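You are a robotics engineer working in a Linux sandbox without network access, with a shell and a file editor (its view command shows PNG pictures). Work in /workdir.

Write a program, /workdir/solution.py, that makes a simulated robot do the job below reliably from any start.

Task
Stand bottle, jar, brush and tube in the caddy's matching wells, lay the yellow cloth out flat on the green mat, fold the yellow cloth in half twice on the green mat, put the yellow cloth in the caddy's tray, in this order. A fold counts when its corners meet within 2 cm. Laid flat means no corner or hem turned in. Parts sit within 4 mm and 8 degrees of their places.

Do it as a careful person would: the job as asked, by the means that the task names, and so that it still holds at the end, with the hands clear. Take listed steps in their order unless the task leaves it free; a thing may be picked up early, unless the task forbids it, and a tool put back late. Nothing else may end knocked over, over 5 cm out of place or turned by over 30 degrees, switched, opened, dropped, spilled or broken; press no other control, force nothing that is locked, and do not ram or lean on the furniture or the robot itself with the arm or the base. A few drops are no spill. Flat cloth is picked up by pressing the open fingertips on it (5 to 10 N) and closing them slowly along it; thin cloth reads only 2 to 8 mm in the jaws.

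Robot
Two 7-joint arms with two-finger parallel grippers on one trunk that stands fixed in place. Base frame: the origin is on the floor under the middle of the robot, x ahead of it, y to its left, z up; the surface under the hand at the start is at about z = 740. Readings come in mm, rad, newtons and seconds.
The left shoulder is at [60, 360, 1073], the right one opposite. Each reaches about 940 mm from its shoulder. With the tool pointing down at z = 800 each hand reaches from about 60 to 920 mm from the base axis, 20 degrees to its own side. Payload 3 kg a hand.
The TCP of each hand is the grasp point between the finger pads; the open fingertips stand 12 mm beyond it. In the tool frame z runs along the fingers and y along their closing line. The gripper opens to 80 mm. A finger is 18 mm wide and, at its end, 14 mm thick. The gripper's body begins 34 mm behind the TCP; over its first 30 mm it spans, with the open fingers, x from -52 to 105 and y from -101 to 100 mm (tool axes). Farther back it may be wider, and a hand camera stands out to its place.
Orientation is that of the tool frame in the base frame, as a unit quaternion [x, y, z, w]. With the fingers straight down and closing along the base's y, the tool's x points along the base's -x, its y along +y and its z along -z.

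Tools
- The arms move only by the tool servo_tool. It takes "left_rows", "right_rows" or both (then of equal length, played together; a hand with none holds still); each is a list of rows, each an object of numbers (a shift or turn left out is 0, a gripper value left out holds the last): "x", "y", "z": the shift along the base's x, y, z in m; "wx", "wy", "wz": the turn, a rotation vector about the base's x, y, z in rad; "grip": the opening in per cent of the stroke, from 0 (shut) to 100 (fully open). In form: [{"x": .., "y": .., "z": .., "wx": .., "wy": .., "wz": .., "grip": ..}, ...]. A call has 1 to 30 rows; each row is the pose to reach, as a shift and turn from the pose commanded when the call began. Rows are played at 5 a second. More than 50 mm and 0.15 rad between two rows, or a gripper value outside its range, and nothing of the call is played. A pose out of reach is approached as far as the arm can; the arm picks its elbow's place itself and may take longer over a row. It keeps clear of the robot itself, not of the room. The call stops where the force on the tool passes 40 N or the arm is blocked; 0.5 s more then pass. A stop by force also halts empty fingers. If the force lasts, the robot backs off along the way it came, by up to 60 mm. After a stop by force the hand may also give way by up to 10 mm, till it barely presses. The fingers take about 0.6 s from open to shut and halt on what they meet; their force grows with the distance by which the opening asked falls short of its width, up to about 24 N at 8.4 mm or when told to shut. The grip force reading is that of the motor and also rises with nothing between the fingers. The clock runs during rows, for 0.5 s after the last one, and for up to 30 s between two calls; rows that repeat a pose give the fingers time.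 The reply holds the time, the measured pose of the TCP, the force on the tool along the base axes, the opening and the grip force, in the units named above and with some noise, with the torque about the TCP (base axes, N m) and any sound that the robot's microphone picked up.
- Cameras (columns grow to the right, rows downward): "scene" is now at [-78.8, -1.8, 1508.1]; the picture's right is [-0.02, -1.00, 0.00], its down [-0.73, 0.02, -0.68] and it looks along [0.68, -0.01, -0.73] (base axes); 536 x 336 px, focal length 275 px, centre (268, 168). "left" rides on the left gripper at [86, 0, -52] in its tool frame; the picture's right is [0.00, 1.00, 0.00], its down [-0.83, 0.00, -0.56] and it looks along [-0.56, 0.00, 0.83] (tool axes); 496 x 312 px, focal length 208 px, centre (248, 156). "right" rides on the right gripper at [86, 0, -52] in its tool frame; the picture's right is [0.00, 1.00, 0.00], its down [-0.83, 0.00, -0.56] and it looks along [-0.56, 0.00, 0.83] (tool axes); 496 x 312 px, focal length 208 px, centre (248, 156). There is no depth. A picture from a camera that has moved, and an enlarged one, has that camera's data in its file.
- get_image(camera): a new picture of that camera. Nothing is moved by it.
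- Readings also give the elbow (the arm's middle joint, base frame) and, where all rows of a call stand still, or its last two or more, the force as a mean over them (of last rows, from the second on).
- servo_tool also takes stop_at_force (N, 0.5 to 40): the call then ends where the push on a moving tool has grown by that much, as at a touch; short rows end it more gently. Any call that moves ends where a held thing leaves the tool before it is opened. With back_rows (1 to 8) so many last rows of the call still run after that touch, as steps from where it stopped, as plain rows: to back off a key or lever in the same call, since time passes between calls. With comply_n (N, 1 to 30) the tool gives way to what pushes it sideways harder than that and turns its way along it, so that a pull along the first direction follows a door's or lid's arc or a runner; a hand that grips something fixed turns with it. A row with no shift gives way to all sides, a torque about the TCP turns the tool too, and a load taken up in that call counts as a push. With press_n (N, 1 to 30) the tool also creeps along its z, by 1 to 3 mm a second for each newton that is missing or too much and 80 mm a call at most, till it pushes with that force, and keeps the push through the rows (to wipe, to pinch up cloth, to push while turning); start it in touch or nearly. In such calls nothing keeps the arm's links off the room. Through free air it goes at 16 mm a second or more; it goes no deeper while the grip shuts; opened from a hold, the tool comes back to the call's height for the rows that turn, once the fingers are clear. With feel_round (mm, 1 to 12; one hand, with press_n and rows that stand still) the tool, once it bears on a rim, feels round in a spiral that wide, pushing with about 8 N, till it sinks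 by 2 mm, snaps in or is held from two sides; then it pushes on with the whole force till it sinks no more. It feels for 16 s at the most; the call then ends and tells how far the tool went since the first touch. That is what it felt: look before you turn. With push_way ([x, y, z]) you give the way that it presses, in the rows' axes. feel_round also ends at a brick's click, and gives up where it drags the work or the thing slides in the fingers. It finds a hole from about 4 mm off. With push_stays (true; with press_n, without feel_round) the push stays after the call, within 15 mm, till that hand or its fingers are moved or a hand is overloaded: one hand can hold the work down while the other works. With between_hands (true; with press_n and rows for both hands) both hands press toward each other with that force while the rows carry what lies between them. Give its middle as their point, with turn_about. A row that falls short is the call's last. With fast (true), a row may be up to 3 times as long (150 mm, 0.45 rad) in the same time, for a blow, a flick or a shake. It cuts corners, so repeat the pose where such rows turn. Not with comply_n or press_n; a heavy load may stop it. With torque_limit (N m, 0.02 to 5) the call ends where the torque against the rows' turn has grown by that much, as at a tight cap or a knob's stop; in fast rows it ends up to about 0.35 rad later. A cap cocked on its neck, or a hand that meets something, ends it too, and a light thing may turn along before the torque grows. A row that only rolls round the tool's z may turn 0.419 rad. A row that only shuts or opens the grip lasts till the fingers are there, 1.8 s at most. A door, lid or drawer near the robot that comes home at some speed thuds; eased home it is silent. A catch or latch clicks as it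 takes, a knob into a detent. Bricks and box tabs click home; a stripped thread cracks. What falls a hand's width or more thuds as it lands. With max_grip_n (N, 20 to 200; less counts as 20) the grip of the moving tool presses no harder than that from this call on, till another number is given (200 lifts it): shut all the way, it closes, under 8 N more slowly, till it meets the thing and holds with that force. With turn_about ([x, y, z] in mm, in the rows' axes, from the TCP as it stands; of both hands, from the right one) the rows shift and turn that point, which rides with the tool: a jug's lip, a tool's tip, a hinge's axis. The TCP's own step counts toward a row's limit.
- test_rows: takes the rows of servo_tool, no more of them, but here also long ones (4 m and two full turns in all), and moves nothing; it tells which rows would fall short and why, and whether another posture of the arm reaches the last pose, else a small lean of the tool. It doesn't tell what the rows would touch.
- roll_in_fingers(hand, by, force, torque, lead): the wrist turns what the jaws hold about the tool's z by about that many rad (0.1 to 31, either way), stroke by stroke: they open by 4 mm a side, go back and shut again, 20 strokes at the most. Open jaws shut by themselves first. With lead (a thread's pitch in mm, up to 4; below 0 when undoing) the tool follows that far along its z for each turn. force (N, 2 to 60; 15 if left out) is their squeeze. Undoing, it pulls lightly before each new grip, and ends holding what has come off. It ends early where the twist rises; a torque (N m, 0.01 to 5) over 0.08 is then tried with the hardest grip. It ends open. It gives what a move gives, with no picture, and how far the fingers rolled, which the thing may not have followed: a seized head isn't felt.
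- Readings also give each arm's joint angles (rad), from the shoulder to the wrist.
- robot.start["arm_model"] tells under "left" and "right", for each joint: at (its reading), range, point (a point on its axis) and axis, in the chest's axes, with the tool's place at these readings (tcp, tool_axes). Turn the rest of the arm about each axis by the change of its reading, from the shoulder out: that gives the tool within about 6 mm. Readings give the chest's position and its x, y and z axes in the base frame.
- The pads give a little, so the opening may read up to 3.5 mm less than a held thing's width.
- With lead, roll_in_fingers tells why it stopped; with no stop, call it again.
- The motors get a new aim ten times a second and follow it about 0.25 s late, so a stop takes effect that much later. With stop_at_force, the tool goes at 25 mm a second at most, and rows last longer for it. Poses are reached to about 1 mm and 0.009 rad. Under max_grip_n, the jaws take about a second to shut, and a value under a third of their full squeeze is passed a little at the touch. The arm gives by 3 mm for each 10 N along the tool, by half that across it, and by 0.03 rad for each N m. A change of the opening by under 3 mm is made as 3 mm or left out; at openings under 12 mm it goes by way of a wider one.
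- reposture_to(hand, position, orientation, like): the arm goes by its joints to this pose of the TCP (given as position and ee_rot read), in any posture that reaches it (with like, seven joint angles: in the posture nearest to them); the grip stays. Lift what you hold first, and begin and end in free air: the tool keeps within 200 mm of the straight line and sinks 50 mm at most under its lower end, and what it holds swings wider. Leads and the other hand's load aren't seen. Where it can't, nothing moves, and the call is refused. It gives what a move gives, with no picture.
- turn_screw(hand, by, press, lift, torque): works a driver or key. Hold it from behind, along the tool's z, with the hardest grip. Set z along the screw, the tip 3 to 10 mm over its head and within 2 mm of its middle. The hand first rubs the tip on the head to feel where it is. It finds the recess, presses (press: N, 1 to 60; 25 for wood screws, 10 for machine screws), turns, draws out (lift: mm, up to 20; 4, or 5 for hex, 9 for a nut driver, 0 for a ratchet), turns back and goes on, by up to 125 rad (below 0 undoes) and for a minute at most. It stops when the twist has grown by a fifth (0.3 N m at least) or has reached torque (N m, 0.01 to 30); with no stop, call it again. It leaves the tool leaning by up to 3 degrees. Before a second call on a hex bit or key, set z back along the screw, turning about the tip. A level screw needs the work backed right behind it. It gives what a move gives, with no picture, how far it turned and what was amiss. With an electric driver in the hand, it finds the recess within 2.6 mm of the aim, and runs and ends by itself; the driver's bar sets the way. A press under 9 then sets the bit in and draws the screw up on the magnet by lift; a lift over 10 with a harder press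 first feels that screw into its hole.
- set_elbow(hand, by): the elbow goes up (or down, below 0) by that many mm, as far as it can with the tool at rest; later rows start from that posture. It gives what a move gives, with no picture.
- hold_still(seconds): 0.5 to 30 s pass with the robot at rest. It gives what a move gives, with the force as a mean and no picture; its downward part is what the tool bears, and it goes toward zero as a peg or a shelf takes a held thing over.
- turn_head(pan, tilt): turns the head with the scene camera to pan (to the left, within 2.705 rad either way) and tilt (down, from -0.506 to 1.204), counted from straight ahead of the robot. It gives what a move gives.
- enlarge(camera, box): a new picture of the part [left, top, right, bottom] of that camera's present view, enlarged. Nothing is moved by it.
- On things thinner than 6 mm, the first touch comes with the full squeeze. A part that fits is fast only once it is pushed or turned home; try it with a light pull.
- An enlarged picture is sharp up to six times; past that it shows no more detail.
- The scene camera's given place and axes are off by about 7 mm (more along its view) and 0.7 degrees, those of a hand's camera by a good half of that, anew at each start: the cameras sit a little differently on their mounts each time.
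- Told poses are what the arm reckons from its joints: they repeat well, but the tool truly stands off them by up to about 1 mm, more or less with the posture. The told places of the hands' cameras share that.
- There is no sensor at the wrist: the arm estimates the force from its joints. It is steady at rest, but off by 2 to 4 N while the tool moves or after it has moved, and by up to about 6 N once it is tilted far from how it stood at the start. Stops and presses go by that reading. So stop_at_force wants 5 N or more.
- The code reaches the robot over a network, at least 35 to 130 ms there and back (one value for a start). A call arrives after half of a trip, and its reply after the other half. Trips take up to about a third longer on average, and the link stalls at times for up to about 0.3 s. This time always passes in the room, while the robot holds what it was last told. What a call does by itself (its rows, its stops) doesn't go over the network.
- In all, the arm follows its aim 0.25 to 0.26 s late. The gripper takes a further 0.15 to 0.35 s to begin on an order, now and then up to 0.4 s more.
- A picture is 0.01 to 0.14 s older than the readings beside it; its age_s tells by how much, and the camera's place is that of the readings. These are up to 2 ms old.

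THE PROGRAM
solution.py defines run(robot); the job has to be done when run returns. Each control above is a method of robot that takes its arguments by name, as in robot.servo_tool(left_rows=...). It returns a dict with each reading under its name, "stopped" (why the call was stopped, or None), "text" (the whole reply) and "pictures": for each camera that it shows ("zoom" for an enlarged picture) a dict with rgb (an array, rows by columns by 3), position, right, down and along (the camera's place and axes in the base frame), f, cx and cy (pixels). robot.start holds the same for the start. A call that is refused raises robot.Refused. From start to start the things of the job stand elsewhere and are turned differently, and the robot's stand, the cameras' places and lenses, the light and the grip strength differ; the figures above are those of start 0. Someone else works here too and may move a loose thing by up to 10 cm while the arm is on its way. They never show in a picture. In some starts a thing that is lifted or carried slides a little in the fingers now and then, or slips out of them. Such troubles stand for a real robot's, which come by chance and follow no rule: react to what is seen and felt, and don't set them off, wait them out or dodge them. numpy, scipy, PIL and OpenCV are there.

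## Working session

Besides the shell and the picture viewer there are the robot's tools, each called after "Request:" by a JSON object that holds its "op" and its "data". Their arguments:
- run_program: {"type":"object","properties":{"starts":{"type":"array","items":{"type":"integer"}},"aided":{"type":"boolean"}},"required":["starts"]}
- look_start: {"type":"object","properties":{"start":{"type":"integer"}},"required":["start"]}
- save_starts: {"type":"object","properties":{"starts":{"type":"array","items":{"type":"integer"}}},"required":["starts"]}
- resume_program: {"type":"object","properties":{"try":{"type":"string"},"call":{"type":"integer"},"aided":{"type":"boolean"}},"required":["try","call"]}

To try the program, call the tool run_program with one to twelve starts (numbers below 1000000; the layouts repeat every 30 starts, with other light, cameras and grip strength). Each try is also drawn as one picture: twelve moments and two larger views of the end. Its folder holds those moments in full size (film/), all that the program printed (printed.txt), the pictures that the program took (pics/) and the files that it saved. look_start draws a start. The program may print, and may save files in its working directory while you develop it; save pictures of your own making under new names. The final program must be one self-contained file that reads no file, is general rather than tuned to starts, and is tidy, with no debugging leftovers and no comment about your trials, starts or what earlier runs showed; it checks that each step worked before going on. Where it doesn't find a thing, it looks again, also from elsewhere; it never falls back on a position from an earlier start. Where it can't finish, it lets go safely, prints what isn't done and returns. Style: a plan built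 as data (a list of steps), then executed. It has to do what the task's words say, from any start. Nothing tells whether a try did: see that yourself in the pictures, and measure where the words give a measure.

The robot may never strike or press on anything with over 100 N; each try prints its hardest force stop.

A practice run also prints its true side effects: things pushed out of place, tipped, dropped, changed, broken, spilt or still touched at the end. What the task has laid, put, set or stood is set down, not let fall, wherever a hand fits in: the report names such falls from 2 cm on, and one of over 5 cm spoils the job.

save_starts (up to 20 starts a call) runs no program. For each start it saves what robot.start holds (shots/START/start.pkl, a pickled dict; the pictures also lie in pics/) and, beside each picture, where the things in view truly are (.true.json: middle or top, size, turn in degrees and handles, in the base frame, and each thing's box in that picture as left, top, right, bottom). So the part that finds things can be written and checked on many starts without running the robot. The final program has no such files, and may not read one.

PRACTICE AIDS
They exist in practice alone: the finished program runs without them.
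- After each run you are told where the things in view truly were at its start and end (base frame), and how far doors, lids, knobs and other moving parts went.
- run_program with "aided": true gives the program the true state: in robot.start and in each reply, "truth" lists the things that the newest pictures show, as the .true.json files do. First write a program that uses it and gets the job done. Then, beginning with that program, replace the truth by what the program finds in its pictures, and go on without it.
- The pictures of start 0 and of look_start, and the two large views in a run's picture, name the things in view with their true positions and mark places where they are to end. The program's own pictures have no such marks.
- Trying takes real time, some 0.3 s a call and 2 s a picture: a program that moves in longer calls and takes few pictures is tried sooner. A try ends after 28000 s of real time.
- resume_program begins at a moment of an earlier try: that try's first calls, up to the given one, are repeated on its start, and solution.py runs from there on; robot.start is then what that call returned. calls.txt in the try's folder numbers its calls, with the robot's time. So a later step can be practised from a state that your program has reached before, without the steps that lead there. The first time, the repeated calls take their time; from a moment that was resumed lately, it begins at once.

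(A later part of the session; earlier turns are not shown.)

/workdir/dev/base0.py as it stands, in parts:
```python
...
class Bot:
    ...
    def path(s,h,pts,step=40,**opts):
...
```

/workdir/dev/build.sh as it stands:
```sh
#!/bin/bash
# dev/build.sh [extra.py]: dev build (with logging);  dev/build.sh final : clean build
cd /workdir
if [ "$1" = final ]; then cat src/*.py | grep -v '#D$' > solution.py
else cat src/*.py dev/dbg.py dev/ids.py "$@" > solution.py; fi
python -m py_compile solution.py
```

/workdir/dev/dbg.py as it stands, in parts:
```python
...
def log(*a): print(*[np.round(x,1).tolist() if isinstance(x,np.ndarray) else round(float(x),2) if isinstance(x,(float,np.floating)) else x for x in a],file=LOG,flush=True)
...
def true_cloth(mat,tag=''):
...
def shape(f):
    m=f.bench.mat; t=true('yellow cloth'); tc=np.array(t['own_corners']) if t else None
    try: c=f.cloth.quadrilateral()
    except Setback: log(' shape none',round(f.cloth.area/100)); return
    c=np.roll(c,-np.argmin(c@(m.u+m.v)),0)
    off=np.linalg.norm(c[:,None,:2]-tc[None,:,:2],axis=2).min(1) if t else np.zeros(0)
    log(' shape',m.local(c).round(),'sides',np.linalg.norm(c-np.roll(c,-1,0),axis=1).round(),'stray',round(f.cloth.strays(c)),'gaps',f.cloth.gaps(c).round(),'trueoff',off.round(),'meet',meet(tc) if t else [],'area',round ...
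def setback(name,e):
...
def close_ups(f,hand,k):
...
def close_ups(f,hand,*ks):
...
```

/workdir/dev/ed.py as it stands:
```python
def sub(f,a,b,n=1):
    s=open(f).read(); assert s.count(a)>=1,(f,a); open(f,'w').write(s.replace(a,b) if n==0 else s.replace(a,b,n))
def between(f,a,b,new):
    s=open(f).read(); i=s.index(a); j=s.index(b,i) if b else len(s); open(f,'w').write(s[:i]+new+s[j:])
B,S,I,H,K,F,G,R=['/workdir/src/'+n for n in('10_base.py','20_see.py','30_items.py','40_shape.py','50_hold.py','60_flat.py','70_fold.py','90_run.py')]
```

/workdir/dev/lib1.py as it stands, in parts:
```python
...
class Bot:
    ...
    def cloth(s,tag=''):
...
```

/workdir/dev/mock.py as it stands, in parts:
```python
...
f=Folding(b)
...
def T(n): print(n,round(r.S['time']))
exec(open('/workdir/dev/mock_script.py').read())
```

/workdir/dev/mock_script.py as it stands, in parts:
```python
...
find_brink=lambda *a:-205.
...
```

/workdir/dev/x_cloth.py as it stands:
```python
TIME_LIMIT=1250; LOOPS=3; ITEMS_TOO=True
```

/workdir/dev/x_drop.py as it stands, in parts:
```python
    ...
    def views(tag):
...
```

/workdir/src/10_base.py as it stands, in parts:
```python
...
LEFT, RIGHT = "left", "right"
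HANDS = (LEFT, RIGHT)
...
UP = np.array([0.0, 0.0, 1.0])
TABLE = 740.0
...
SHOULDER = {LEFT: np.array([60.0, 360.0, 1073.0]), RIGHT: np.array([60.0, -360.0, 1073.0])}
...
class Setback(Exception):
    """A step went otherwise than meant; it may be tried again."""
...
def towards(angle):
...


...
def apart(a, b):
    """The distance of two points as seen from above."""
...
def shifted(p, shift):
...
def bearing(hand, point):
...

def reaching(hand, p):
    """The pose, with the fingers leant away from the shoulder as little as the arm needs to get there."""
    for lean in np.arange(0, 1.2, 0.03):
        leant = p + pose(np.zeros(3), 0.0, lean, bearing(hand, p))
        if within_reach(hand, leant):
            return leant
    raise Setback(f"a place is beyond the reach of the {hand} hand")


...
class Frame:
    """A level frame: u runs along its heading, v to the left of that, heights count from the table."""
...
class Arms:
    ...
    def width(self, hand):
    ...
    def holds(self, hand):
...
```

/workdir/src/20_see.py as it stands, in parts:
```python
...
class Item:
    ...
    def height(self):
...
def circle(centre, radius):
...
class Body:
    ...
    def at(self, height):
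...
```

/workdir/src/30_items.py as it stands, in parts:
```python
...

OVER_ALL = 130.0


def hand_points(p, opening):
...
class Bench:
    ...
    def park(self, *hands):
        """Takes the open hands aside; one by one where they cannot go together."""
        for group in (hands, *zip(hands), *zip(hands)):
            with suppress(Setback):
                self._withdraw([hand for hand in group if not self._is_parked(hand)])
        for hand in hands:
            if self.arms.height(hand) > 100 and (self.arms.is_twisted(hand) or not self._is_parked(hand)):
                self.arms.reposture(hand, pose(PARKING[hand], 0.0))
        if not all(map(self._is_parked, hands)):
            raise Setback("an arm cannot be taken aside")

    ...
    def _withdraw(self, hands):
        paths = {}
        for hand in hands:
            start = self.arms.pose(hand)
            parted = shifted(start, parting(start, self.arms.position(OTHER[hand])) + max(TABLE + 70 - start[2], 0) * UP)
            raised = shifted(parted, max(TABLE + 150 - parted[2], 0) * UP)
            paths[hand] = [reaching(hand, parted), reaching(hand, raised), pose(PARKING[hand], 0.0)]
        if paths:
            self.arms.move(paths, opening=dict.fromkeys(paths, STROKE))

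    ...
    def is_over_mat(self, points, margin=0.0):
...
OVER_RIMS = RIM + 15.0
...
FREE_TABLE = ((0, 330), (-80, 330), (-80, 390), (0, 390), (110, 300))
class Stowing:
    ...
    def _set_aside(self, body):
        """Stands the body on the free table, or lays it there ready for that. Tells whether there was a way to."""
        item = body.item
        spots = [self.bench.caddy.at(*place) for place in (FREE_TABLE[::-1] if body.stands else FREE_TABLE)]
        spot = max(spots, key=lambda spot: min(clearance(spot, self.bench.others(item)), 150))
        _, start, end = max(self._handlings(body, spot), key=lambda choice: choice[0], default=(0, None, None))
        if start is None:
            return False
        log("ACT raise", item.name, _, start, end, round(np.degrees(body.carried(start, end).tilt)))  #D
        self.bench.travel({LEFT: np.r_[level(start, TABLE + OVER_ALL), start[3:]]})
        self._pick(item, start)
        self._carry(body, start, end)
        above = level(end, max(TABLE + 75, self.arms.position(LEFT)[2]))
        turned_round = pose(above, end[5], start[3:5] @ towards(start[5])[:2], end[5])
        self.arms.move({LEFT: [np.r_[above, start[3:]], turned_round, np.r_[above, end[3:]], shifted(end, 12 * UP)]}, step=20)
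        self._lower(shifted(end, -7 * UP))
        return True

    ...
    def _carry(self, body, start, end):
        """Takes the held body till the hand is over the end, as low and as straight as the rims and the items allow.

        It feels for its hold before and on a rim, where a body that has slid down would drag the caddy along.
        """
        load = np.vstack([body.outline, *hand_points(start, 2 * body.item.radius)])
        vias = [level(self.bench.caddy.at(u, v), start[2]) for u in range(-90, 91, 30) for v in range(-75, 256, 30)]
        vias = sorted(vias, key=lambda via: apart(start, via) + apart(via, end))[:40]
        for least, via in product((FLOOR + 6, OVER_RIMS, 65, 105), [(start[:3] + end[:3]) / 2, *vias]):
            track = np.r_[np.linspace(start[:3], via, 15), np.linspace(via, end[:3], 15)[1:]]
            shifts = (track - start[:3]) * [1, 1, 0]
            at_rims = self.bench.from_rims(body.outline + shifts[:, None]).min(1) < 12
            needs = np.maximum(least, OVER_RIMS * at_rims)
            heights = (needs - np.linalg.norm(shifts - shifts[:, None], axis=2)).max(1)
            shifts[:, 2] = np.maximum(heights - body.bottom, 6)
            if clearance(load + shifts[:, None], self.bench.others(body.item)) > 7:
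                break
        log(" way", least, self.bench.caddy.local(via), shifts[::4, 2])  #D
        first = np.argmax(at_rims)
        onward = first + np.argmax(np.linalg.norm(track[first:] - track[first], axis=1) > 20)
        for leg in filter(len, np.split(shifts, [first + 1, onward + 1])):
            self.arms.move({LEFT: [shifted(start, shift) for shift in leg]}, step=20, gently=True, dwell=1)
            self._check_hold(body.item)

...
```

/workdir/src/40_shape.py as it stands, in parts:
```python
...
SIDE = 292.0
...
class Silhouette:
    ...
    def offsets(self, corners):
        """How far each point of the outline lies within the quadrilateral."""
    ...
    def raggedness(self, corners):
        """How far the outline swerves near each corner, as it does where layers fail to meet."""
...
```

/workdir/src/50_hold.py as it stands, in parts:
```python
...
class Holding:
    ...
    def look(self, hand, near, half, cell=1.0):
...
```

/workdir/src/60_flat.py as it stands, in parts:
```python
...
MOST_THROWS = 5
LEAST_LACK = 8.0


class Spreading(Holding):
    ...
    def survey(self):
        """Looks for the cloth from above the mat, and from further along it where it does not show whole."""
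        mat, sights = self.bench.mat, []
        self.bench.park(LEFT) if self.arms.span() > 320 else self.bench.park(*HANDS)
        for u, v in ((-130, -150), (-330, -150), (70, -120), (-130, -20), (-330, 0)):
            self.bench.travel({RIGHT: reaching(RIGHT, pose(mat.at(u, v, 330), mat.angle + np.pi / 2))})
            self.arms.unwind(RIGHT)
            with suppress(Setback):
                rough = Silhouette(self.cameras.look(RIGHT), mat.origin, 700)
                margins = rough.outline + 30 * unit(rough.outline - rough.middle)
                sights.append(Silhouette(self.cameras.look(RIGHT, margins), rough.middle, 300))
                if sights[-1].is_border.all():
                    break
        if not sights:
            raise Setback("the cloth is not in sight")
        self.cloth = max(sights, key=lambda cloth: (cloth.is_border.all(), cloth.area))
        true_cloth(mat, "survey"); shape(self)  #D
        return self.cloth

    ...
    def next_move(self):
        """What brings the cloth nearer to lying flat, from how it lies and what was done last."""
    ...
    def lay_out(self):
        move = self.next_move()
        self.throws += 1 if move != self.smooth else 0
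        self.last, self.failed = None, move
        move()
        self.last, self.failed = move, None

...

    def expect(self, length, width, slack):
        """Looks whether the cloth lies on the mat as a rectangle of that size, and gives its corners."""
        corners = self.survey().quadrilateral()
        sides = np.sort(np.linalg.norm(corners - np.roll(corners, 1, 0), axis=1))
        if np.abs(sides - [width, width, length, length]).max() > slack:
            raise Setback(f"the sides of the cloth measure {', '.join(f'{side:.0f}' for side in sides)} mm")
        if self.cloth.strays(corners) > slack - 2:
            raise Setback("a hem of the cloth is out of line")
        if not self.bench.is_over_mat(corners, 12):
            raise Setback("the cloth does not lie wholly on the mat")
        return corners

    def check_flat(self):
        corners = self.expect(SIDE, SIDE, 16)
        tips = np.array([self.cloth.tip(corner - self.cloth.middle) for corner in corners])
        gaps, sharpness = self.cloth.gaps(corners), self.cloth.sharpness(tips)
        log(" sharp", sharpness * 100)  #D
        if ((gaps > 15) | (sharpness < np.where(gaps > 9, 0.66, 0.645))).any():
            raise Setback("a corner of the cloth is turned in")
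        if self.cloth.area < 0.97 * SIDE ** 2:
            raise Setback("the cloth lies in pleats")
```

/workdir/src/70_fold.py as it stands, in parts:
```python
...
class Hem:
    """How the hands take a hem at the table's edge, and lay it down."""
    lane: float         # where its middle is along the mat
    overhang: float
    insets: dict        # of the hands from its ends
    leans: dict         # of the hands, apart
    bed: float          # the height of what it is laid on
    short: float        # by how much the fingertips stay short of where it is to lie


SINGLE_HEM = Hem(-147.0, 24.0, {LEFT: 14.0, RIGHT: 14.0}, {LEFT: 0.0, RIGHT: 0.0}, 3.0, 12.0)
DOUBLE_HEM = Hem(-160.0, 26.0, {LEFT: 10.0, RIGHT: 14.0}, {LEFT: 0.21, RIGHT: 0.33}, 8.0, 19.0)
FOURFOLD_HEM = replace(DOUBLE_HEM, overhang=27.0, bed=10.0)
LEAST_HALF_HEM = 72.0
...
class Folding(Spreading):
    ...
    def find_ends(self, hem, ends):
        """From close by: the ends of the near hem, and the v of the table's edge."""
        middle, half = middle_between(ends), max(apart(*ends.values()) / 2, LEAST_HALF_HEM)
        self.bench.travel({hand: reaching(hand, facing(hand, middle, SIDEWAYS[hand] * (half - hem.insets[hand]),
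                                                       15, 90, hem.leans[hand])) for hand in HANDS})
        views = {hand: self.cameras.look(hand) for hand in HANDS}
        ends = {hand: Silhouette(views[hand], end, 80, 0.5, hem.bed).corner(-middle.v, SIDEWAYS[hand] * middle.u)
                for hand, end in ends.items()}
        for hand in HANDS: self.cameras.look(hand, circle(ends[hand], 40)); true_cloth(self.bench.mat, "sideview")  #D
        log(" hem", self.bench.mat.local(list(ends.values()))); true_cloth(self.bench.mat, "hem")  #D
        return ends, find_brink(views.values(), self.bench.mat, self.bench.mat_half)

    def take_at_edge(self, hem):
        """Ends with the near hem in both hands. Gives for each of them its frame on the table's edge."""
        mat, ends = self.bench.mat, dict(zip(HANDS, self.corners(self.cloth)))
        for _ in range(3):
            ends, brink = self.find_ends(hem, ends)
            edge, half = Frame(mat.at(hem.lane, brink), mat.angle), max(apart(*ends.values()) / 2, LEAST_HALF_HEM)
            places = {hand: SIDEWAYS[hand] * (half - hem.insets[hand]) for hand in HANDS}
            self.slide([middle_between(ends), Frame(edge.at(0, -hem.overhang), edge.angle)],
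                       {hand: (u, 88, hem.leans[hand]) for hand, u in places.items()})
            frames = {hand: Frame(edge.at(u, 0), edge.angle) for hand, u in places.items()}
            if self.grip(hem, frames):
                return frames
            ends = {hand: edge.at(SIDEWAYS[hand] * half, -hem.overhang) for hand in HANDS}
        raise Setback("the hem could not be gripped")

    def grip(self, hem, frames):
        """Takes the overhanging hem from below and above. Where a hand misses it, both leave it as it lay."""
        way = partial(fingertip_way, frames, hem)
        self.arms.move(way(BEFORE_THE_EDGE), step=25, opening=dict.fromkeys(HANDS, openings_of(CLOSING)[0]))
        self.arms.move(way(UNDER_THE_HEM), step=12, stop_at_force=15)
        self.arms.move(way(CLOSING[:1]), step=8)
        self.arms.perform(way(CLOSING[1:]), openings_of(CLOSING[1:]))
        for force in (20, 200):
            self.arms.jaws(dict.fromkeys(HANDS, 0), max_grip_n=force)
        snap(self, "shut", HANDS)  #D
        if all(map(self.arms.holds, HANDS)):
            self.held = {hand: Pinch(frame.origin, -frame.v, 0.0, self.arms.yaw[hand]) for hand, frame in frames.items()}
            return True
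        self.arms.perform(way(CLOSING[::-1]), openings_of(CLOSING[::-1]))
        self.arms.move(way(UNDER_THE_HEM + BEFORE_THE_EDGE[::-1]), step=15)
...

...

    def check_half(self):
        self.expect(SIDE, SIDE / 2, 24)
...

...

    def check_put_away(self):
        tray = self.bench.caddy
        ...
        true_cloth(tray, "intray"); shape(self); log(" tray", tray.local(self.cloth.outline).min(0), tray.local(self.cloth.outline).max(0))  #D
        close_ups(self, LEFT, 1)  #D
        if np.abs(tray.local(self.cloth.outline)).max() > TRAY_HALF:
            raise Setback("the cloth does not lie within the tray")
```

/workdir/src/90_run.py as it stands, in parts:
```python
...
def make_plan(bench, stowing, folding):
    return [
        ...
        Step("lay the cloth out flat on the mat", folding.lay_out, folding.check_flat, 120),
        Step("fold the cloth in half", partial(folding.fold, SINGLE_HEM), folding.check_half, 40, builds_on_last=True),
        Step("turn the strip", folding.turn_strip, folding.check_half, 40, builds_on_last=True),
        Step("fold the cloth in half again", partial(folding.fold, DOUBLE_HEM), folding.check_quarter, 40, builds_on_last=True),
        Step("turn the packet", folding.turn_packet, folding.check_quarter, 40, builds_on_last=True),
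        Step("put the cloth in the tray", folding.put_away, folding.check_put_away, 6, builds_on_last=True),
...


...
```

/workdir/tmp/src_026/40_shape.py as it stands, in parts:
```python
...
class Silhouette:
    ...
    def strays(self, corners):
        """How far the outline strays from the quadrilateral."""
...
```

```bash
cd /workdir; python - <<'EOF'
import sys; sys.path.insert(0,'/workdir/dev')
from ed import *
# 1. arms keep out from their shoulders
sub(B,'''def reaching(hand, p):
    """The pose, with the fingers leant away from the shoulder as little as the arm needs to get there."""
''','''def ranged(hand, point, least, most):
    """The point, or the nearest one that lies within these distances from the shoulder as seen from above."""
    distance = apart(point, SHOULDER[hand])
    return point + (np.clip(distance, least, most) - distance) * towards(bearing(hand, point))


def reaching(hand, p):
    """The pose, with the fingers leant away from the shoulder as little as the arm needs to get there."""
''')
sub(I,'OVER_ALL = 130.0\n','OVER_ALL = 130.0\nLEAST_REACH = 340.0\n')
sub(I,'''            raised = shifted(parted, max(TABLE + 150 - parted[2], 0) * UP)
''','''            parted[:3] = ranged(hand, parted[:3], LEAST_REACH, np.inf)
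            raised = shifted(parted, max(TABLE + 150 - parted[2], 0) * UP)
''')
sub(I,'if self.arms.height(hand) > 100 and','if self.arms.height(hand) > 80 and')
# 2. items
sub(I,'''        spots = [self.bench.caddy.at(*place) for place in (FREE_TABLE[::-1] if body.stands else FREE_TABLE)]
''','''        spots = [ranged(LEFT, self.bench.caddy.at(*place), LEAST_REACH, 700)
                 for place in (FREE_TABLE[::-1] if body.stands else FREE_TABLE)]
''')
sub(I,'''        It feels for its hold before and on a rim, where a body that has slid down would drag the caddy along.
        """
''','''        A body that slides or swings down would drag the caddy along. So there is room for the swing, and it feels
        for its hold before and on a rim.
        """
        swing = 0 if body.stands else np.linalg.norm(body.outline - start[:3], axis=1).max() - start[2] + TABLE + body.bottom
''')
sub(I,'needs = np.maximum(least, OVER_RIMS * at_rims)','needs = np.maximum(least, (OVER_RIMS + swing) * at_rims)')
# 3./4. checks
sub(F,'''        mat, sights = self.bench.mat, []
''','''        mat, sights, self.cloth = self.bench.mat, [], None
''')
sub(F,'''        move = self.next_move()
''','''        if self.cloth is None:
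            self.survey()
        move = self.next_move()
''')
between(F,'    def expect(self, length','    def check_flat','''    def rectangle(self, length, width, slack):
        """The corners of the cloth as last seen, where that was a rectangle of this size."""
        corners = self.corners(self.cloth)
        sides = np.sort(np.linalg.norm(corners - np.roll(corners, 1, 0), axis=1))
        if np.abs(sides - [width, width, length, length]).max() > slack:
            raise Setback(f"the sides of the cloth measure {', '.join(f'{side:.0f}' for side in sides)} mm")
        if np.abs(self.cloth.offsets(corners)).max() > HEM_SLACK:
            raise Setback("a hem of the cloth is out of line")
        return corners

    def expect(self, length, width, slack):
        """Looks whether the cloth lies on the mat as a rectangle of that size, and gives its corners."""
        self.survey()
        corners = self.rectangle(length, width, slack)
        if not self.bench.is_over_mat(corners, 12):
            raise Setback("the cloth does not lie wholly on the mat")
        return corners

''')
sub(F,'LEAST_LACK = 8.0\n','LEAST_LACK = 8.0\nHEM_SLACK = 15.0\n')
sub(F,'((gaps > 15) |','((gaps > 12) |')
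sub(G,'''    short: float        # by how much the fingertips stay short of where it is to lie
''','''    short: float        # by how much the fingertips stay short of where it is to lie
    thickness: float    # what the jaws read at least when they hold all its layers
''')
sub(G,'3.0, 12.0)','3.0, 12.0, 0.7)')
sub(G,'8.0, 19.0)','8.0, 19.0, 1.5)')
sub(G,'overhang=27.0, bed=10.0)','overhang=27.0, bed=10.0, thickness=3.1)')
sub(G,'if all(map(self.arms.holds, HANDS)):','if all(self.arms.holds(hand) and self.arms.width(hand) > hem.thickness for hand in HANDS):')
# 5. the brink once
sub(G,'''        """From close by: the ends of the near hem, and the v of the table's edge."""''','''        """The ends of the near hem from close by, and the pictures of them."""''')
sub(G,'return ends, find_brink(views.values(), self.bench.mat, self.bench.mat_half)','return ends, views.values()')
sub(G,'''        mat, ends = self.bench.mat, dict(zip(HANDS, self.corners(self.cloth)))
''','''        mat, ends, edge = self.bench.mat, dict(zip(HANDS, self.corners(self.cloth))), None
''')
sub(G,'''            ends, brink = self.find_ends(hem, ends)
            edge, half = Frame(mat.at(hem.lane, brink), mat.angle), max(apart(*ends.values()) / 2, LEAST_HALF_HEM)
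''','''            ends, views = self.find_ends(hem, ends)
            edge = edge or Frame(mat.at(hem.lane, find_brink(views, mat, self.bench.mat_half)), mat.angle)
            half = max(apart(*ends.values()) / 2, LEAST_HALF_HEM)
''')
between(G,'    def check_half(self):','    def check_put_away','''    def check_meeting(self, corners, numbers, slack):
        """The layers have to end together at the corners with these numbers."""
        log(" ragged", self.cloth.raggedness(corners))  #D
        if self.cloth.raggedness(corners)[numbers].max() > slack:
            raise Setback("the corners of the cloth do not meet")

    def check_first_fold(self):
        self.check_meeting(self.expect(SIDE, SIDE / 2, 13), [2, 3], 8.5)

    def check_strip(self):
        self.expect(SIDE, SIDE / 2, 17)

    def check_second_fold(self):
        self.check_meeting(self.expect(SIDE / 2, SIDE / 2, 14), [2], 7.5)

    def check_packet(self):
        self.expect(SIDE / 2, SIDE / 2, 19)

''')
sub(G,'''        close_ups(self, LEFT, 1)  #D
''','')
sub(G,'''            raise Setback("the cloth does not lie within the tray")
''','''            raise Setback("the cloth does not lie within the tray")
        self.check_meeting(self.rectangle(SIDE / 2, SIDE / 2, 30), [1], 10)
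''')
sub(G,'''        for hand in HANDS: self.cameras.look(hand, circle(ends[hand], 40)); true_cloth(self.bench.mat, "sideview")  #D
''','')
sub(R,'SINGLE_HEM), folding.check_half','SINGLE_HEM), folding.check_first_fold')
sub(R,'turn_strip, folding.check_half','turn_strip, folding.check_strip')
sub(R,'DOUBLE_HEM), folding.check_quarter','DOUBLE_HEM), folding.check_second_fold')
sub(R,'turn_packet, folding.check_quarter','turn_packet, folding.check_packet')
sub('/workdir/dev/dbg.py','round(f.cloth.strays(c))','round(np.abs(f.cloth.offsets(c)).max())')
EOF
grep -n "strays" src/*.py; cat dev/mock.py | head -70; cat dev/ids.py | cut -c1-200 | head
```

```text
# smoke test of the motion code with a kinematic stand-in: python dev/mock.py [dx dy]
import sys,os,pickle; os.makedirs('/workdir/tmp/mock',exist_ok=True); os.chdir('/workdir/tmp/mock')
exec(open('/workdir/solution.py').read())
def keep(*a): pass
DBG['sid']=0
class Fake:
    class Refused(Exception): pass
    def __init__(s):
        s.start=pickle.load(open('/workdir/shots/0/start.pkl','rb')); s.S={k:v for k,v in s.start.items() if k not in('pictures','arm_model')}; s.S.update(stopped=None,text=''); s.poly=None; s.least=1e9; s.taut=240
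    def servo_tool(s,left_rows=None,right_rows=None,**o):
        n=0; P={}
        for h,rows in ((LEFT,left_rows),(RIGHT,right_rows)):
            if not rows: continue
            assert 1<=len(rows)<=30 and n in(0,len(rows)); n=len(rows); k=3 if o.get('fast') else 1
            A=np.array([[0]*6]+[[r.get(c,0) for c in('x','y','z','wx','wy','wz')] for r in rows],float)
            assert np.linalg.norm(np.diff(A[:,:3],axis=0),axis=1).max()<=.05*k,'row too long'
            R=Rotation.from_rotvec(A[:,3:]); assert (R[1:]*R[:-1].inv()).magnitude().max()<=.15*k,'row turns too far'
            s.S[h+'_position']=list(np.array(s.S[h+'_position'])+1000*A[-1,:3]); s.S[h+'_ee_rot']=list((R[-1]*Rotation.from_quat(s.S[h+'_ee_rot'])).as_quat())
            if o.get('press_n'): s.S[h+'_position'][2]=754
            g=[r['grip'] for r in rows if 'grip' in r]
            if g: assert 0<=min(g) and max(g)<=100; s.S[h+'_gripper_width']=max(g[-1]*.8,2.2); s.S[h+'_grip_force']=24*(g[-1]==0)
        if o.get('stop_at_force')==6 and right_rows and abs(right_rows[-1].get('z',0))<1e-6:
            d=np.subtract(s.S['right_position'],s.S['left_position']); s.S['right_position']=list(s.S['left_position']+unit(d)*s.taut); return dict(s.S,stopped='force')
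        s.S['time']+=n*.2+.5; return dict(s.S)
    def hold_still(s,seconds): s.S['time']+=seconds; return dict(s.S)
    def pic(s,camera):
        if camera=='scene': p=dict(s.start['pictures']['scene'])
        else:
            R=Rotation.from_quat(s.S[camera+'_ee_rot']); p=dict(position=s.S[camera+'_position']+R.apply([86,0,-52]),right=R.apply([0,1,0]),down=R.apply([-.829,0,-.559]),along=R.apply([-.559,0,.829]),f=208,cx=248,cy=156,rgb=np.zeros((312,496,3)))
        v=View(p,0,np.ones(3)); px=np.stack(np.meshgrid(np.arange(v.rgb.shape[1]),np.arange(v.rgb.shape[0])),-1)+.5; X=v.on_level(px,742)[...,:2]
        im=np.full(v.rgb.shape,200,np.uint8); inside=v.rays(px)[...,2]<0
        for a,b in zip(s.poly,np.roll(s.poly,-1,0)): inside&=(b[0]-a[0])*(X[...,1]-a[1])-(b[1]-a[1])*(X[...,0]-a[0])>0
        im[inside]=(210,170,30); p['rgb']=im; return p
    def get_image(s,camera): return dict(s.S,pictures={camera:s.pic(camera)})
    def enlarge(s,camera,box): return dict(s.S,pictures={'zoom':s.pic(camera)})
d=np.array([*map(float,sys.argv[1:3])] or [0,0])
r=Fake(); b=Bench(r); b.mat=m=Frame(np.array([827,-191.])+d,-np.pi/4); b.mat_half=np.array([310,185.]); b.caddy=Frame(m.at(-435,-54),m.angle); b.bodies={i:Body(i,b.caddy.at(*i.well,FLOOR),UP) for i in ITEMS}
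b.cameras.white={c:np.full(3,200.) for c in('scene',LEFT,RIGHT)}
f=Folding(b)
def rect(u0,u1,v0,v1): r.poly=m.at([u0,u1,u1,u0],[v0,v0,v1,v1])
def tri(tip,d): r.poly=np.array([tip,tip-150*d+140*across(d),tip-150*d-140*across(d)])
_f=Arms.follow
def follow(s,samples,*a,**k):
    P={h:samples[h] if h in samples else [s.pose(h)]*len(next(iter(samples.values()))) for h in HANDS}
    g=min(gap_between({LEFT:l,RIGHT:q}) for l,q in zip(P[LEFT],P[RIGHT])); room=min(b.room(np.vstack(hand_points(p,s.width(h)))) for h in samples for p in samples[h])
    far=[h for h in samples for p in samples[h] if not within_reach(h,p,3) or p[5] not in yaw_choices(h,p,p[5])]
    if g<10 or room<6 or far: print('  !',[x.name for x in __import__('traceback').extract_stack()[1:-1]],'gap',round(g),'room',round(room),far[:1])
    return _f(s,samples,*a,**k)
Arms.follow=follow
def T(n): print(n,round(r.S['time']))
exec(open('/workdir/dev/mock_script.py').read())
START_IDS={0: [585.0, 352.9, 978.2], 1: [481.4, 411.8, 1045.0], 2: [598.9, 338.4, 1065.6], 3: [446.6, 369.8, 985.5], 4: [490.5, 294.4, 1006.5], 5: [586.3, 349.4, 1040.2], 6: [480.7, 376.1, 1026.0], 7:
def start_id(robot):
    return min(START_IDS,key=lambda k:np.linalg.norm(np.array(START_IDS[k])-robot.start['left_position']))
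```

```bash
cd /workdir; echo "TIME_LIMIT=1400; LOOPS=3; ITEMS_TOO=True" > dev/x_cloth.py; dev/build.sh dev/x_cloth.py && cat dev/mock_script.py | head -30; python dev/mock.py -70 70 2>&1 | tail -20
```

```text
DBG['bench']=b
r.reposture_to=lambda **k: dict(r.S)
b.survey_caddy=lambda:None
find_brink=lambda *a:-205.
b.park(*HANDS)
def hook(name,fn):
    old=getattr(f,name)
    def new(*a,**k): out=old(*a,**k); fn(*a); return out
    setattr(f,name,new)
hook('grip',lambda hem,fr: rect(*((-293,-1) if hem is SINGLE_HEM else (-233,-87)),-207,-30))
rect(-271,21,-148,144); f.survey(); f.fold(SINGLE_HEM); T('fold1'); rect(-293,-1,-156,-10); f.check_half()
f.turn_strip(); rect(-233,-87,-180,112); f.check_half(); f.fold(DOUBLE_HEM); T('fold2'); rect(-233,-87,-160,-14); f.check_quarter(); f.turn_packet(); rect(-233,-87,-173,-27); f.check_quarter(); f.put_away(); T('tray'); rect(-508,-362,-127,19); f.check_put_away(); f.survey()
fold1 39
Traceback (most recent call last):
  File "/workdir/dev/mock.py", line 51, in <module>
    exec(open('/workdir/dev/mock_script.py').read())
    ~~~~^^^^^^^^^^^^^^^^^^^^^^^^^^^^^^^^^^^^^^^^^^^^
  File "<string>", line 11, in <module>
AttributeError: 'Folding' object has no attribute 'check_half'. Did you mean: 'check_hold'?
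```

```bash
cd /workdir; sed -i 's/f.check_half()$/f.check_first_fold()/; s/f.check_half();/f.check_strip();/; s/f.check_quarter(); f.turn_packet/f.check_second_fold(); f.turn_packet/; s/f.check_quarter()/f.check_packet()/' dev/mock_script.py; sed -i 's/max(g\[-1\]\*.8,2.2)/max(g[-1]*.8,3.5)/' dev/mock.py; python dev/mock.py -70 70 2>&1 | tail -20; python dev/mock.py 0 0 2>&1 | tail
```

```text
fold1 39
  ! ['<module>', 'fold', 'take_at_edge', 'slide', 'move'] gap 40 room 3 []
  ! ['<module>', 'fold', 'take_at_edge', 'slide', 'shift', 'move'] gap 40 room 3 []
fold2 99
  ! ['<module>', 'put_away', 'take_at_edge', 'slide', 'move'] gap 43 room 3 []
  ! ['<module>', 'put_away', 'take_at_edge', 'slide', 'shift', 'move'] gap 43 room 3 []
  ! ['<module>', 'put_away', 'lay_down', 'shift', 'move'] gap 50 room 5 []
tray 159
fold1 39
  ! ['<module>', 'fold', 'take_at_edge', 'slide', 'move'] gap 34 room 3 []
  ! ['<module>', 'fold', 'take_at_edge', 'slide', 'shift', 'move'] gap 34 room 3 []
fold2 99
  ! ['<module>', 'put_away', 'take_at_edge', 'slide', 'move'] gap 36 room 3 []
  ! ['<module>', 'put_away', 'take_at_edge', 'slide', 'shift', 'move'] gap 36 room 3 []
  ! ['<module>', 'put_away', 'lay_down', 'shift', 'move'] gap 50 room 5 []
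tray 159
```

Request:
{"op": "run_program", "data": {"starts": [60,61,63,64,66,68,73,77,78,80,84,87], "aided": true}}

```text
start 60: the program ran to its end; ended at 1419 s after 847 calls; force stops 0; side effects: none; picture: runs/058_start60/film.png
truly, at the start (base frame, mm): alcohol bottle middle [477.0, 152.0, 788.0], turned -45.0 degrees; flux jar middle [481.0, 7.0, 765.0], turned -45.0 degrees; dusting brush middle [407.0, 74.0, 783.0], turned -45.0 degrees; swab tube middle [548.0, 81.0, 778.0], turned -45.0 degrees; yellow cloth middle [819.0, -204.0, 758.0], its own corners [[892.0, -138.0, 741.0], [866.0, -225.0, 741.0], [788.0, -258.0, 744.0], [729.0, -131.0, 741.0]], 21% lying open; green mat top [827.0, -191.0, 740.0], turned -45.0 degrees; caddy's tray top [481.0, 78.0, 744.0], turned -45.0 degrees; cleaning caddy middle [506.0, 103.0, 751.0], turned -45.0 degrees
truly, at the end (base frame, mm): alcohol bottle middle [524.0, 239.0, 788.0], turned -45.0 degrees; flux jar middle [571.0, 194.0, 765.0], turned -45.0 degrees; dusting brush middle [612.0, 151.0, 783.0], turned -45.0 degrees; swab tube middle [648.0, 116.0, 778.0], turned -45.0 degrees; yellow cloth middle [663.0, -80.0, 745.0], its own corners [[750.0, -236.0, 749.0], [739.0, 42.0, 761.0], [706.0, 75.0, 751.0], [538.0, -103.0, 741.0]], 55% lying open; green mat top [827.0, -191.0, 740.0], turned -45.0 degrees; caddy's tray top [481.0, 78.0, 744.0], turned -45.0 degrees; cleaning caddy middle [506.0, 103.0, 751.0], turned -45.0 degrees
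Not done: lay the cloth out flat on the mat

start 61: the program ran to its end; ended at 1420 s after 855 calls; force stops 0; side effects: none; picture: runs/058_start61/film.png
truly, at the start (base frame, mm): alcohol bottle middle [477.0, 223.0, 788.0], turned -45.0 degrees; flux jar middle [481.0, 78.0, 765.0], turned -45.0 degrees; dusting brush middle [407.0, 145.0, 783.0], turned -45.0 degrees; swab tube middle [548.0, 152.0, 778.0], turned -45.0 degrees; yellow cloth middle [819.0, -133.0, 758.0], its own corners [[892.0, -68.0, 741.0], [866.0, -154.0, 741.0], [788.0, -187.0, 744.0], [729.0, -60.0, 741.0]], 21% lying open; green mat top [827.0, -120.0, 740.0], turned -45.0 degrees; caddy's tray top [481.0, 148.0, 744.0], turned -45.0 degrees; cleaning caddy middle [506.0, 173.0, 751.0], turned -45.0 degrees
truly, at the end (base frame, mm): alcohol bottle middle [525.0, 310.0, 788.0], turned -45.0 degrees; flux jar middle [568.0, 265.0, 765.0], turned -45.0 degrees; dusting brush middle [613.0, 223.0, 783.0], turned -45.0 degrees; swab tube middle [648.0, 185.0, 778.0], turned -45.0 degrees; yellow cloth middle [672.0, -39.0, 754.0], its own corners [[690.0, 52.0, 741.0], [600.0, -15.0, 743.0], [747.0, 42.0, 741.0], [708.0, -2.0, 746.0]], 23% lying open; green mat top [827.0, -120.0, 740.0], turned -45.0 degrees; caddy's tray top [481.0, 149.0, 744.0], turned -45.0 degrees; cleaning caddy middle [506.0, 173.0, 751.0], turned -45.0 degrees
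Not done: lay the cloth out flat on the mat

start 63: the program ran to its end; ended at 1419 s after 842 calls; force stops 0; side effects: none; picture: runs/058_start63/film.png
truly, at the start (base frame, mm): alcohol bottle middle [442.0, 187.0, 788.0], turned -45.0 degrees; flux jar middle [445.0, 42.0, 765.0], turned -45.0 degrees; dusting brush middle [371.0, 110.0, 783.0], turned -45.0 degrees; swab tube middle [513.0, 117.0, 778.0], turned -45.0 degrees; yellow cloth middle [784.0, -168.0, 758.0], its own corners [[857.0, -103.0, 741.0], [831.0, -190.0, 741.0], [752.0, -223.0, 744.0], [694.0, -95.0, 741.0]], 21% lying open; green mat top [792.0, -156.0, 740.0], turned -45.0 degrees; caddy's tray top [445.0, 113.0, 744.0], turned -45.0 degrees; cleaning caddy middle [470.0, 138.0, 751.0], turned -45.0 degrees
truly, at the end (base frame, mm): alcohol bottle middle [489.0, 275.0, 788.0], turned -46.0 degrees; flux jar middle [533.0, 229.0, 765.0], turned -45.0 degrees; dusting brush middle [577.0, 187.0, 783.0], turned -45.0 degrees; swab tube middle [612.0, 151.0, 778.0], turned -45.0 degrees; yellow cloth middle [694.0, -87.0, 742.0], its own corners [[487.0, -80.0, 741.0], [691.0, -288.0, 744.0], [899.0, -91.0, 750.0], [702.0, 109.0, 741.0]], 96% lying open; green mat top [792.0, -156.0, 740.0], turned -45.0 degrees; caddy's tray top [445.0, 113.0, 744.0], turned -45.0 degrees; cleaning caddy middle [470.0, 138.0, 751.0], turned -45.0 degrees
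Not done: fold the cloth in half

start 64: the program ran to its end; ended at 1429 s after 829 calls; force stops 0; side effects: none; picture: runs/058_start64/film.png
truly, at the start (base frame, mm): alcohol bottle middle [477.0, 152.0, 788.0], turned -45.0 degrees; flux jar middle [481.0, 7.0, 765.0], turned -45.0 degrees; dusting brush middle [407.0, 74.0, 783.0], turned -45.0 degrees; swab tube middle [548.0, 81.0, 778.0], turned -45.0 degrees; yellow cloth middle [819.0, -204.0, 758.0], its own corners [[892.0, -138.0, 741.0], [866.0, -225.0, 741.0], [788.0, -258.0, 744.0], [729.0, -131.0, 741.0]], 21% lying open; green mat top [827.0, -191.0, 740.0], turned -45.0 degrees; caddy's tray top [481.0, 78.0, 744.0], turned -45.0 degrees; cleaning caddy middle [506.0, 103.0, 751.0], turned -45.0 degrees
truly, at the end (base frame, mm): alcohol bottle middle [524.0, 239.0, 788.0], turned -45.0 degrees; flux jar middle [570.0, 195.0, 765.0], turned -45.0 degrees; dusting brush middle [612.0, 150.0, 783.0], turned -45.0 degrees; swab tube middle [647.0, 116.0, 778.0], turned -45.0 degrees; yellow cloth middle [704.0, -115.0, 756.0], its own corners [[772.0, -108.0, 751.0], [660.0, -150.0, 773.0], [673.0, -70.0, 741.0], [750.0, -79.0, 741.0]], 30% lying open; green mat top [827.0, -191.0, 740.0], turned -45.0 degrees; caddy's tray top [481.0, 78.0, 744.0], turned -45.0 degrees; cleaning caddy middle [506.0, 103.0, 751.0], turned -45.0 degrees
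Not done: lay the cloth out flat on the mat

start 66: the program ran to its end; ended at 1412 s after 870 calls; force stops 0; side effects: none; picture: runs/058_start66/film.png
truly, at the start (base frame, mm): alcohol bottle middle [442.0, 187.0, 788.0], turned -45.0 degrees; flux jar middle [445.0, 42.0, 765.0], turned -45.0 degrees; dusting brush middle [371.0, 110.0, 783.0], turned -45.0 degrees; swab tube middle [513.0, 117.0, 778.0], turned -45.0 degrees; yellow cloth middle [784.0, -168.0, 758.0], its own corners [[857.0, -103.0, 741.0], [831.0, -190.0, 741.0], [752.0, -223.0, 744.0], [694.0, -95.0, 741.0]], 21% lying open; green mat top [792.0, -156.0, 740.0], turned -45.0 degrees; caddy's tray top [445.0, 113.0, 744.0], turned -45.0 degrees; cleaning caddy middle [470.0, 138.0, 751.0], turned -45.0 degrees
truly, at the end (base frame, mm): alcohol bottle middle [488.0, 275.0, 788.0], turned -45.0 degrees; flux jar middle [533.0, 230.0, 765.0], turned -45.0 degrees; dusting brush middle [577.0, 187.0, 783.0], turned -45.0 degrees; swab tube middle [613.0, 153.0, 778.0], turned -45.0 degrees; yellow cloth middle [676.0, -71.0, 743.0], its own corners [[690.0, -272.0, 747.0], [471.0, -87.0, 741.0], [663.0, 46.0, 741.0], [875.0, -57.0, 741.0]], 90% lying open; green mat top [792.0, -156.0, 740.0], turned -45.0 degrees; caddy's tray top [445.0, 113.0, 744.0], turned -45.0 degrees; cleaning caddy middle [470.0, 138.0, 751.0], turned -45.0 degrees
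Not done: lay the cloth out flat on the mat

start 68: the program ran to its end; ended at 1409 s after 838 calls; force stops 0; side effects: none; picture: runs/058_start68/film.png
truly, at the start (base frame, mm): alcohol bottle middle [442.0, 258.0, 788.0], turned -45.0 degrees; flux jar middle [445.0, 113.0, 765.0], turned -45.0 degrees; dusting brush middle [371.0, 180.0, 783.0], turned -45.0 degrees; swab tube middle [513.0, 187.0, 778.0], turned -45.0 degrees; yellow cloth middle [784.0, -98.0, 758.0], its own corners [[857.0, -32.0, 741.0], [831.0, -119.0, 741.0], [752.0, -152.0, 744.0], [694.0, -24.0, 741.0]], 21% lying open; green mat top [792.0, -85.0, 740.0], turned -45.0 degrees; caddy's tray top [445.0, 184.0, 744.0], turned -45.0 degrees; cleaning caddy middle [470.0, 209.0, 751.0], turned -45.0 degrees
truly, at the end (base frame, mm): alcohol bottle middle [489.0, 346.0, 788.0], turned -45.0 degrees; flux jar middle [535.0, 301.0, 765.0], turned -45.0 degrees; dusting brush middle [577.0, 259.0, 783.0], turned -45.0 degrees; swab tube middle [611.0, 223.0, 778.0], turned -46.0 degrees; yellow cloth middle [446.0, 177.0, 751.0], its own corners [[455.0, 80.0, 756.0], [445.0, 86.0, 746.0], [449.0, 88.0, 745.0], [450.0, 84.0, 758.0]], 27% lying open; green mat top [792.0, -85.0, 740.0], turned -45.0 degrees; caddy's tray top [445.0, 184.0, 744.0], turned -45.0 degrees; cleaning caddy middle [470.0, 209.0, 751.0], turned -45.0 degrees
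Not done: find the cloth

start 73: the program ran to its end; ended at 1432 s after 821 calls; force stops 0; side effects: none; picture: runs/058_start73/film.png
truly, at the start (base frame, mm): alcohol bottle middle [442.0, 187.0, 788.0], turned -45.0 degrees; flux jar middle [445.0, 42.0, 765.0], turned -45.0 degrees; dusting brush middle [371.0, 110.0, 783.0], turned -45.0 degrees; swab tube middle [513.0, 117.0, 778.0], turned -45.0 degrees; yellow cloth middle [784.0, -168.0, 758.0], its own corners [[857.0, -103.0, 741.0], [831.0, -190.0, 741.0], [752.0, -223.0, 744.0], [694.0, -95.0, 741.0]], 21% lying open; green mat top [792.0, -156.0, 740.0], turned -45.0 degrees; caddy's tray top [445.0, 113.0, 744.0], turned -45.0 degrees; cleaning caddy middle [470.0, 138.0, 751.0], turned -45.0 degrees
truly, at the end (base frame, mm): alcohol bottle middle [489.0, 276.0, 788.0], turned -44.0 degrees; flux jar middle [533.0, 230.0, 765.0], turned -46.0 degrees; dusting brush middle [577.0, 188.0, 783.0], turned -45.0 degrees; swab tube middle [612.0, 152.0, 778.0], turned -45.0 degrees; yellow cloth middle [676.0, -79.0, 743.0], its own corners [[695.0, -279.0, 747.0], [505.0, -92.0, 741.0], [637.0, 116.0, 745.0], [842.0, -58.0, 754.0]], 89% lying open; green mat top [792.0, -156.0, 740.0], turned -45.0 degrees; caddy's tray top [445.0, 114.0, 744.0], turned -45.0 degrees; cleaning caddy middle [470.0, 138.0, 751.0], turned -45.0 degrees
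Not done: lay the cloth out flat on the mat

start 77: the program ran to its end; ended at 1506 s after 904 calls; force stops 0; side effects: none; picture: runs/058_start77/film.png
truly, at the start (base frame, mm): alcohol bottle middle [407.0, 223.0, 788.0], turned -45.0 degrees; flux jar middle [410.0, 78.0, 765.0], turned -45.0 degrees; dusting brush middle [336.0, 145.0, 783.0], turned -45.0 degrees; swab tube middle [477.0, 152.0, 778.0], turned -45.0 degrees; yellow cloth middle [749.0, -133.0, 758.0], its own corners [[822.0, -68.0, 741.0], [795.0, -154.0, 741.0], [717.0, -187.0, 744.0], [659.0, -60.0, 741.0]], 21% lying open; green mat top [757.0, -120.0, 740.0], turned -45.0 degrees; caddy's tray top [410.0, 148.0, 744.0], turned -45.0 degrees; cleaning caddy middle [435.0, 173.0, 751.0], turned -45.0 degrees
truly, at the end (base frame, mm): alcohol bottle middle [452.0, 310.0, 788.0], turned -45.0 degrees; flux jar middle [499.0, 264.0, 765.0], turned -45.0 degrees; dusting brush middle [541.0, 222.0, 783.0], turned -45.0 degrees; swab tube middle [577.0, 186.0, 778.0], turned -44.0 degrees; yellow cloth middle [662.0, -53.0, 742.0], its own corners [[871.0, -53.0, 744.0], [658.0, 141.0, 754.0], [454.0, -57.0, 741.0], [666.0, -250.0, 749.0]], 96% lying open; green mat top [757.0, -120.0, 740.0], turned -45.0 degrees; caddy's tray top [410.0, 149.0, 744.0], turned -45.0 degrees; cleaning caddy middle [434.0, 173.0, 751.0], turned -45.0 degrees
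Not done: fold the cloth in half

start 78: the program ran to its end; ended at 1494 s after 861 calls; force stops 0; side effects: none; picture: runs/058_start78/film.png
truly, at the start (base frame, mm): alcohol bottle middle [407.0, 223.0, 788.0], turned -45.0 degrees; flux jar middle [410.0, 78.0, 765.0], turned -45.0 degrees; dusting brush middle [336.0, 145.0, 783.0], turned -45.0 degrees; swab tube middle [477.0, 152.0, 778.0], turned -45.0 degrees; yellow cloth middle [749.0, -133.0, 758.0], its own corners [[822.0, -68.0, 741.0], [795.0, -154.0, 741.0], [717.0, -187.0, 744.0], [659.0, -60.0, 741.0]], 21% lying open; green mat top [757.0, -120.0, 740.0], turned -45.0 degrees; caddy's tray top [410.0, 148.0, 744.0], turned -45.0 degrees; cleaning caddy middle [435.0, 173.0, 751.0], turned -45.0 degrees
truly, at the end (base frame, mm): alcohol bottle middle [454.0, 310.0, 788.0], turned -45.0 degrees; flux jar middle [500.0, 265.0, 765.0], turned -45.0 degrees; dusting brush middle [542.0, 222.0, 783.0], turned -45.0 degrees; swab tube middle [577.0, 186.0, 778.0], turned -44.0 degrees; yellow cloth middle [648.0, -53.0, 748.0], its own corners [[646.0, -256.0, 746.0], [487.0, -25.0, 746.0], [677.0, 127.0, 742.0], [732.0, -21.0, 751.0]], 65% lying open; green mat top [757.0, -120.0, 740.0], turned -45.0 degrees; caddy's tray top [410.0, 149.0, 744.0], turned -45.0 degrees; cleaning caddy middle [435.0, 173.0, 751.0], turned -45.0 degrees
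Not done: lay the cloth out flat on the mat

start 80: the program ran to its end; ended at 1448 s after 859 calls; force stops 0; side effects: none; picture: runs/058_start80/film.png
truly, at the start (base frame, mm): alcohol bottle middle [477.0, 152.0, 788.0], turned -45.0 degrees; flux jar middle [481.0, 7.0, 765.0], turned -45.0 degrees; dusting brush middle [407.0, 74.0, 783.0], turned -45.0 degrees; swab tube middle [548.0, 81.0, 778.0], turned -45.0 degrees; yellow cloth middle [819.0, -204.0, 758.0], its own corners [[892.0, -138.0, 741.0], [866.0, -225.0, 741.0], [788.0, -258.0, 744.0], [729.0, -131.0, 741.0]], 21% lying open; green mat top [827.0, -191.0, 740.0], turned -45.0 degrees; caddy's tray top [481.0, 78.0, 744.0], turned -45.0 degrees; cleaning caddy middle [506.0, 103.0, 751.0], turned -45.0 degrees
truly, at the end (base frame, mm): alcohol bottle middle [525.0, 241.0, 788.0], turned -45.0 degrees; flux jar middle [571.0, 194.0, 765.0], turned -45.0 degrees; dusting brush middle [613.0, 152.0, 783.0], turned -45.0 degrees; swab tube middle [647.0, 116.0, 778.0], turned -44.0 degrees; yellow cloth middle [724.0, -110.0, 743.0], its own corners [[729.0, 96.0, 748.0], [886.0, -136.0, 742.0], [723.0, -314.0, 741.0], [521.0, -105.0, 742.0]], 92% lying open; green mat top [827.0, -191.0, 740.0], turned -45.0 degrees; caddy's tray top [481.0, 78.0, 744.0], turned -45.0 degrees; cleaning caddy middle [506.0, 103.0, 751.0], turned -45.0 degrees
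Not done: lay the cloth out flat on the mat

start 84: the program ran to its end; ended at 1427 s after 881 calls; force stops 0; side effects: none; picture: runs/058_start84/film.png
truly, at the start (base frame, mm): alcohol bottle middle [407.0, 223.0, 788.0], turned -45.0 degrees; flux jar middle [410.0, 78.0, 765.0], turned -45.0 degrees; dusting brush middle [336.0, 145.0, 783.0], turned -45.0 degrees; swab tube middle [477.0, 152.0, 778.0], turned -45.0 degrees; yellow cloth middle [749.0, -133.0, 758.0], its own corners [[822.0, -68.0, 741.0], [795.0, -154.0, 741.0], [717.0, -187.0, 744.0], [659.0, -60.0, 741.0]], 21% lying open; green mat top [757.0, -120.0, 740.0], turned -45.0 degrees; caddy's tray top [410.0, 148.0, 744.0], turned -45.0 degrees; cleaning caddy middle [435.0, 173.0, 751.0], turned -45.0 degrees
truly, at the end (base frame, mm): alcohol bottle middle [453.0, 312.0, 788.0], turned -45.0 degrees; flux jar middle [500.0, 265.0, 765.0], turned -45.0 degrees; dusting brush middle [542.0, 223.0, 783.0], turned -55.0 degrees; swab tube middle [576.0, 188.0, 778.0], turned -45.0 degrees; yellow cloth middle [600.0, -75.0, 748.0], its own corners [[469.0, -50.0, 747.0], [695.0, 87.0, 751.0], [469.0, -43.0, 741.0], [650.0, -251.0, 764.0]], 43% lying open; green mat top [757.0, -120.0, 740.0], turned -45.0 degrees; caddy's tray top [410.0, 149.0, 744.0], turned -45.0 degrees; cleaning caddy middle [435.0, 174.0, 751.0], turned -45.0 degrees
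Not done: lay the cloth out flat on the mat

start 87: the program ran to its end; ended at 1428 s after 828 calls; force stops 0; side effects: none; picture: runs/058_start87/film.png
truly, at the start (base frame, mm): alcohol bottle middle [477.0, 223.0, 788.0], turned -45.0 degrees; flux jar middle [481.0, 78.0, 765.0], turned -45.0 degrees; dusting brush middle [407.0, 145.0, 783.0], turned -45.0 degrees; swab tube middle [548.0, 152.0, 778.0], turned -45.0 degrees; yellow cloth middle [819.0, -133.0, 758.0], its own corners [[892.0, -68.0, 741.0], [866.0, -154.0, 741.0], [788.0, -187.0, 744.0], [729.0, -60.0, 741.0]], 21% lying open; green mat top [827.0, -120.0, 740.0], turned -45.0 degrees; caddy's tray top [481.0, 148.0, 744.0], turned -45.0 degrees; cleaning caddy middle [506.0, 173.0, 751.0], turned -45.0 degrees
truly, at the end (base frame, mm): alcohol bottle middle [523.0, 311.0, 788.0], turned -45.0 degrees; flux jar middle [569.0, 266.0, 765.0], turned -49.0 degrees; dusting brush middle [612.0, 222.0, 783.0], turned -54.0 degrees; swab tube middle [648.0, 186.0, 778.0], turned -45.0 degrees; yellow cloth middle [678.0, -51.0, 744.0], its own corners [[569.0, -17.0, 741.0], [720.0, -245.0, 750.0], [870.0, -7.0, 746.0], [620.0, 101.0, 755.0]], 80% lying open; green mat top [827.0, -120.0, 740.0], turned -45.0 degrees; caddy's tray top [481.0, 149.0, 744.0], turned -45.0 degrees; cleaning caddy middle [505.0, 174.0, 751.0], turned -45.0 degrees
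Not done: lay the cloth out flat on the mat
```

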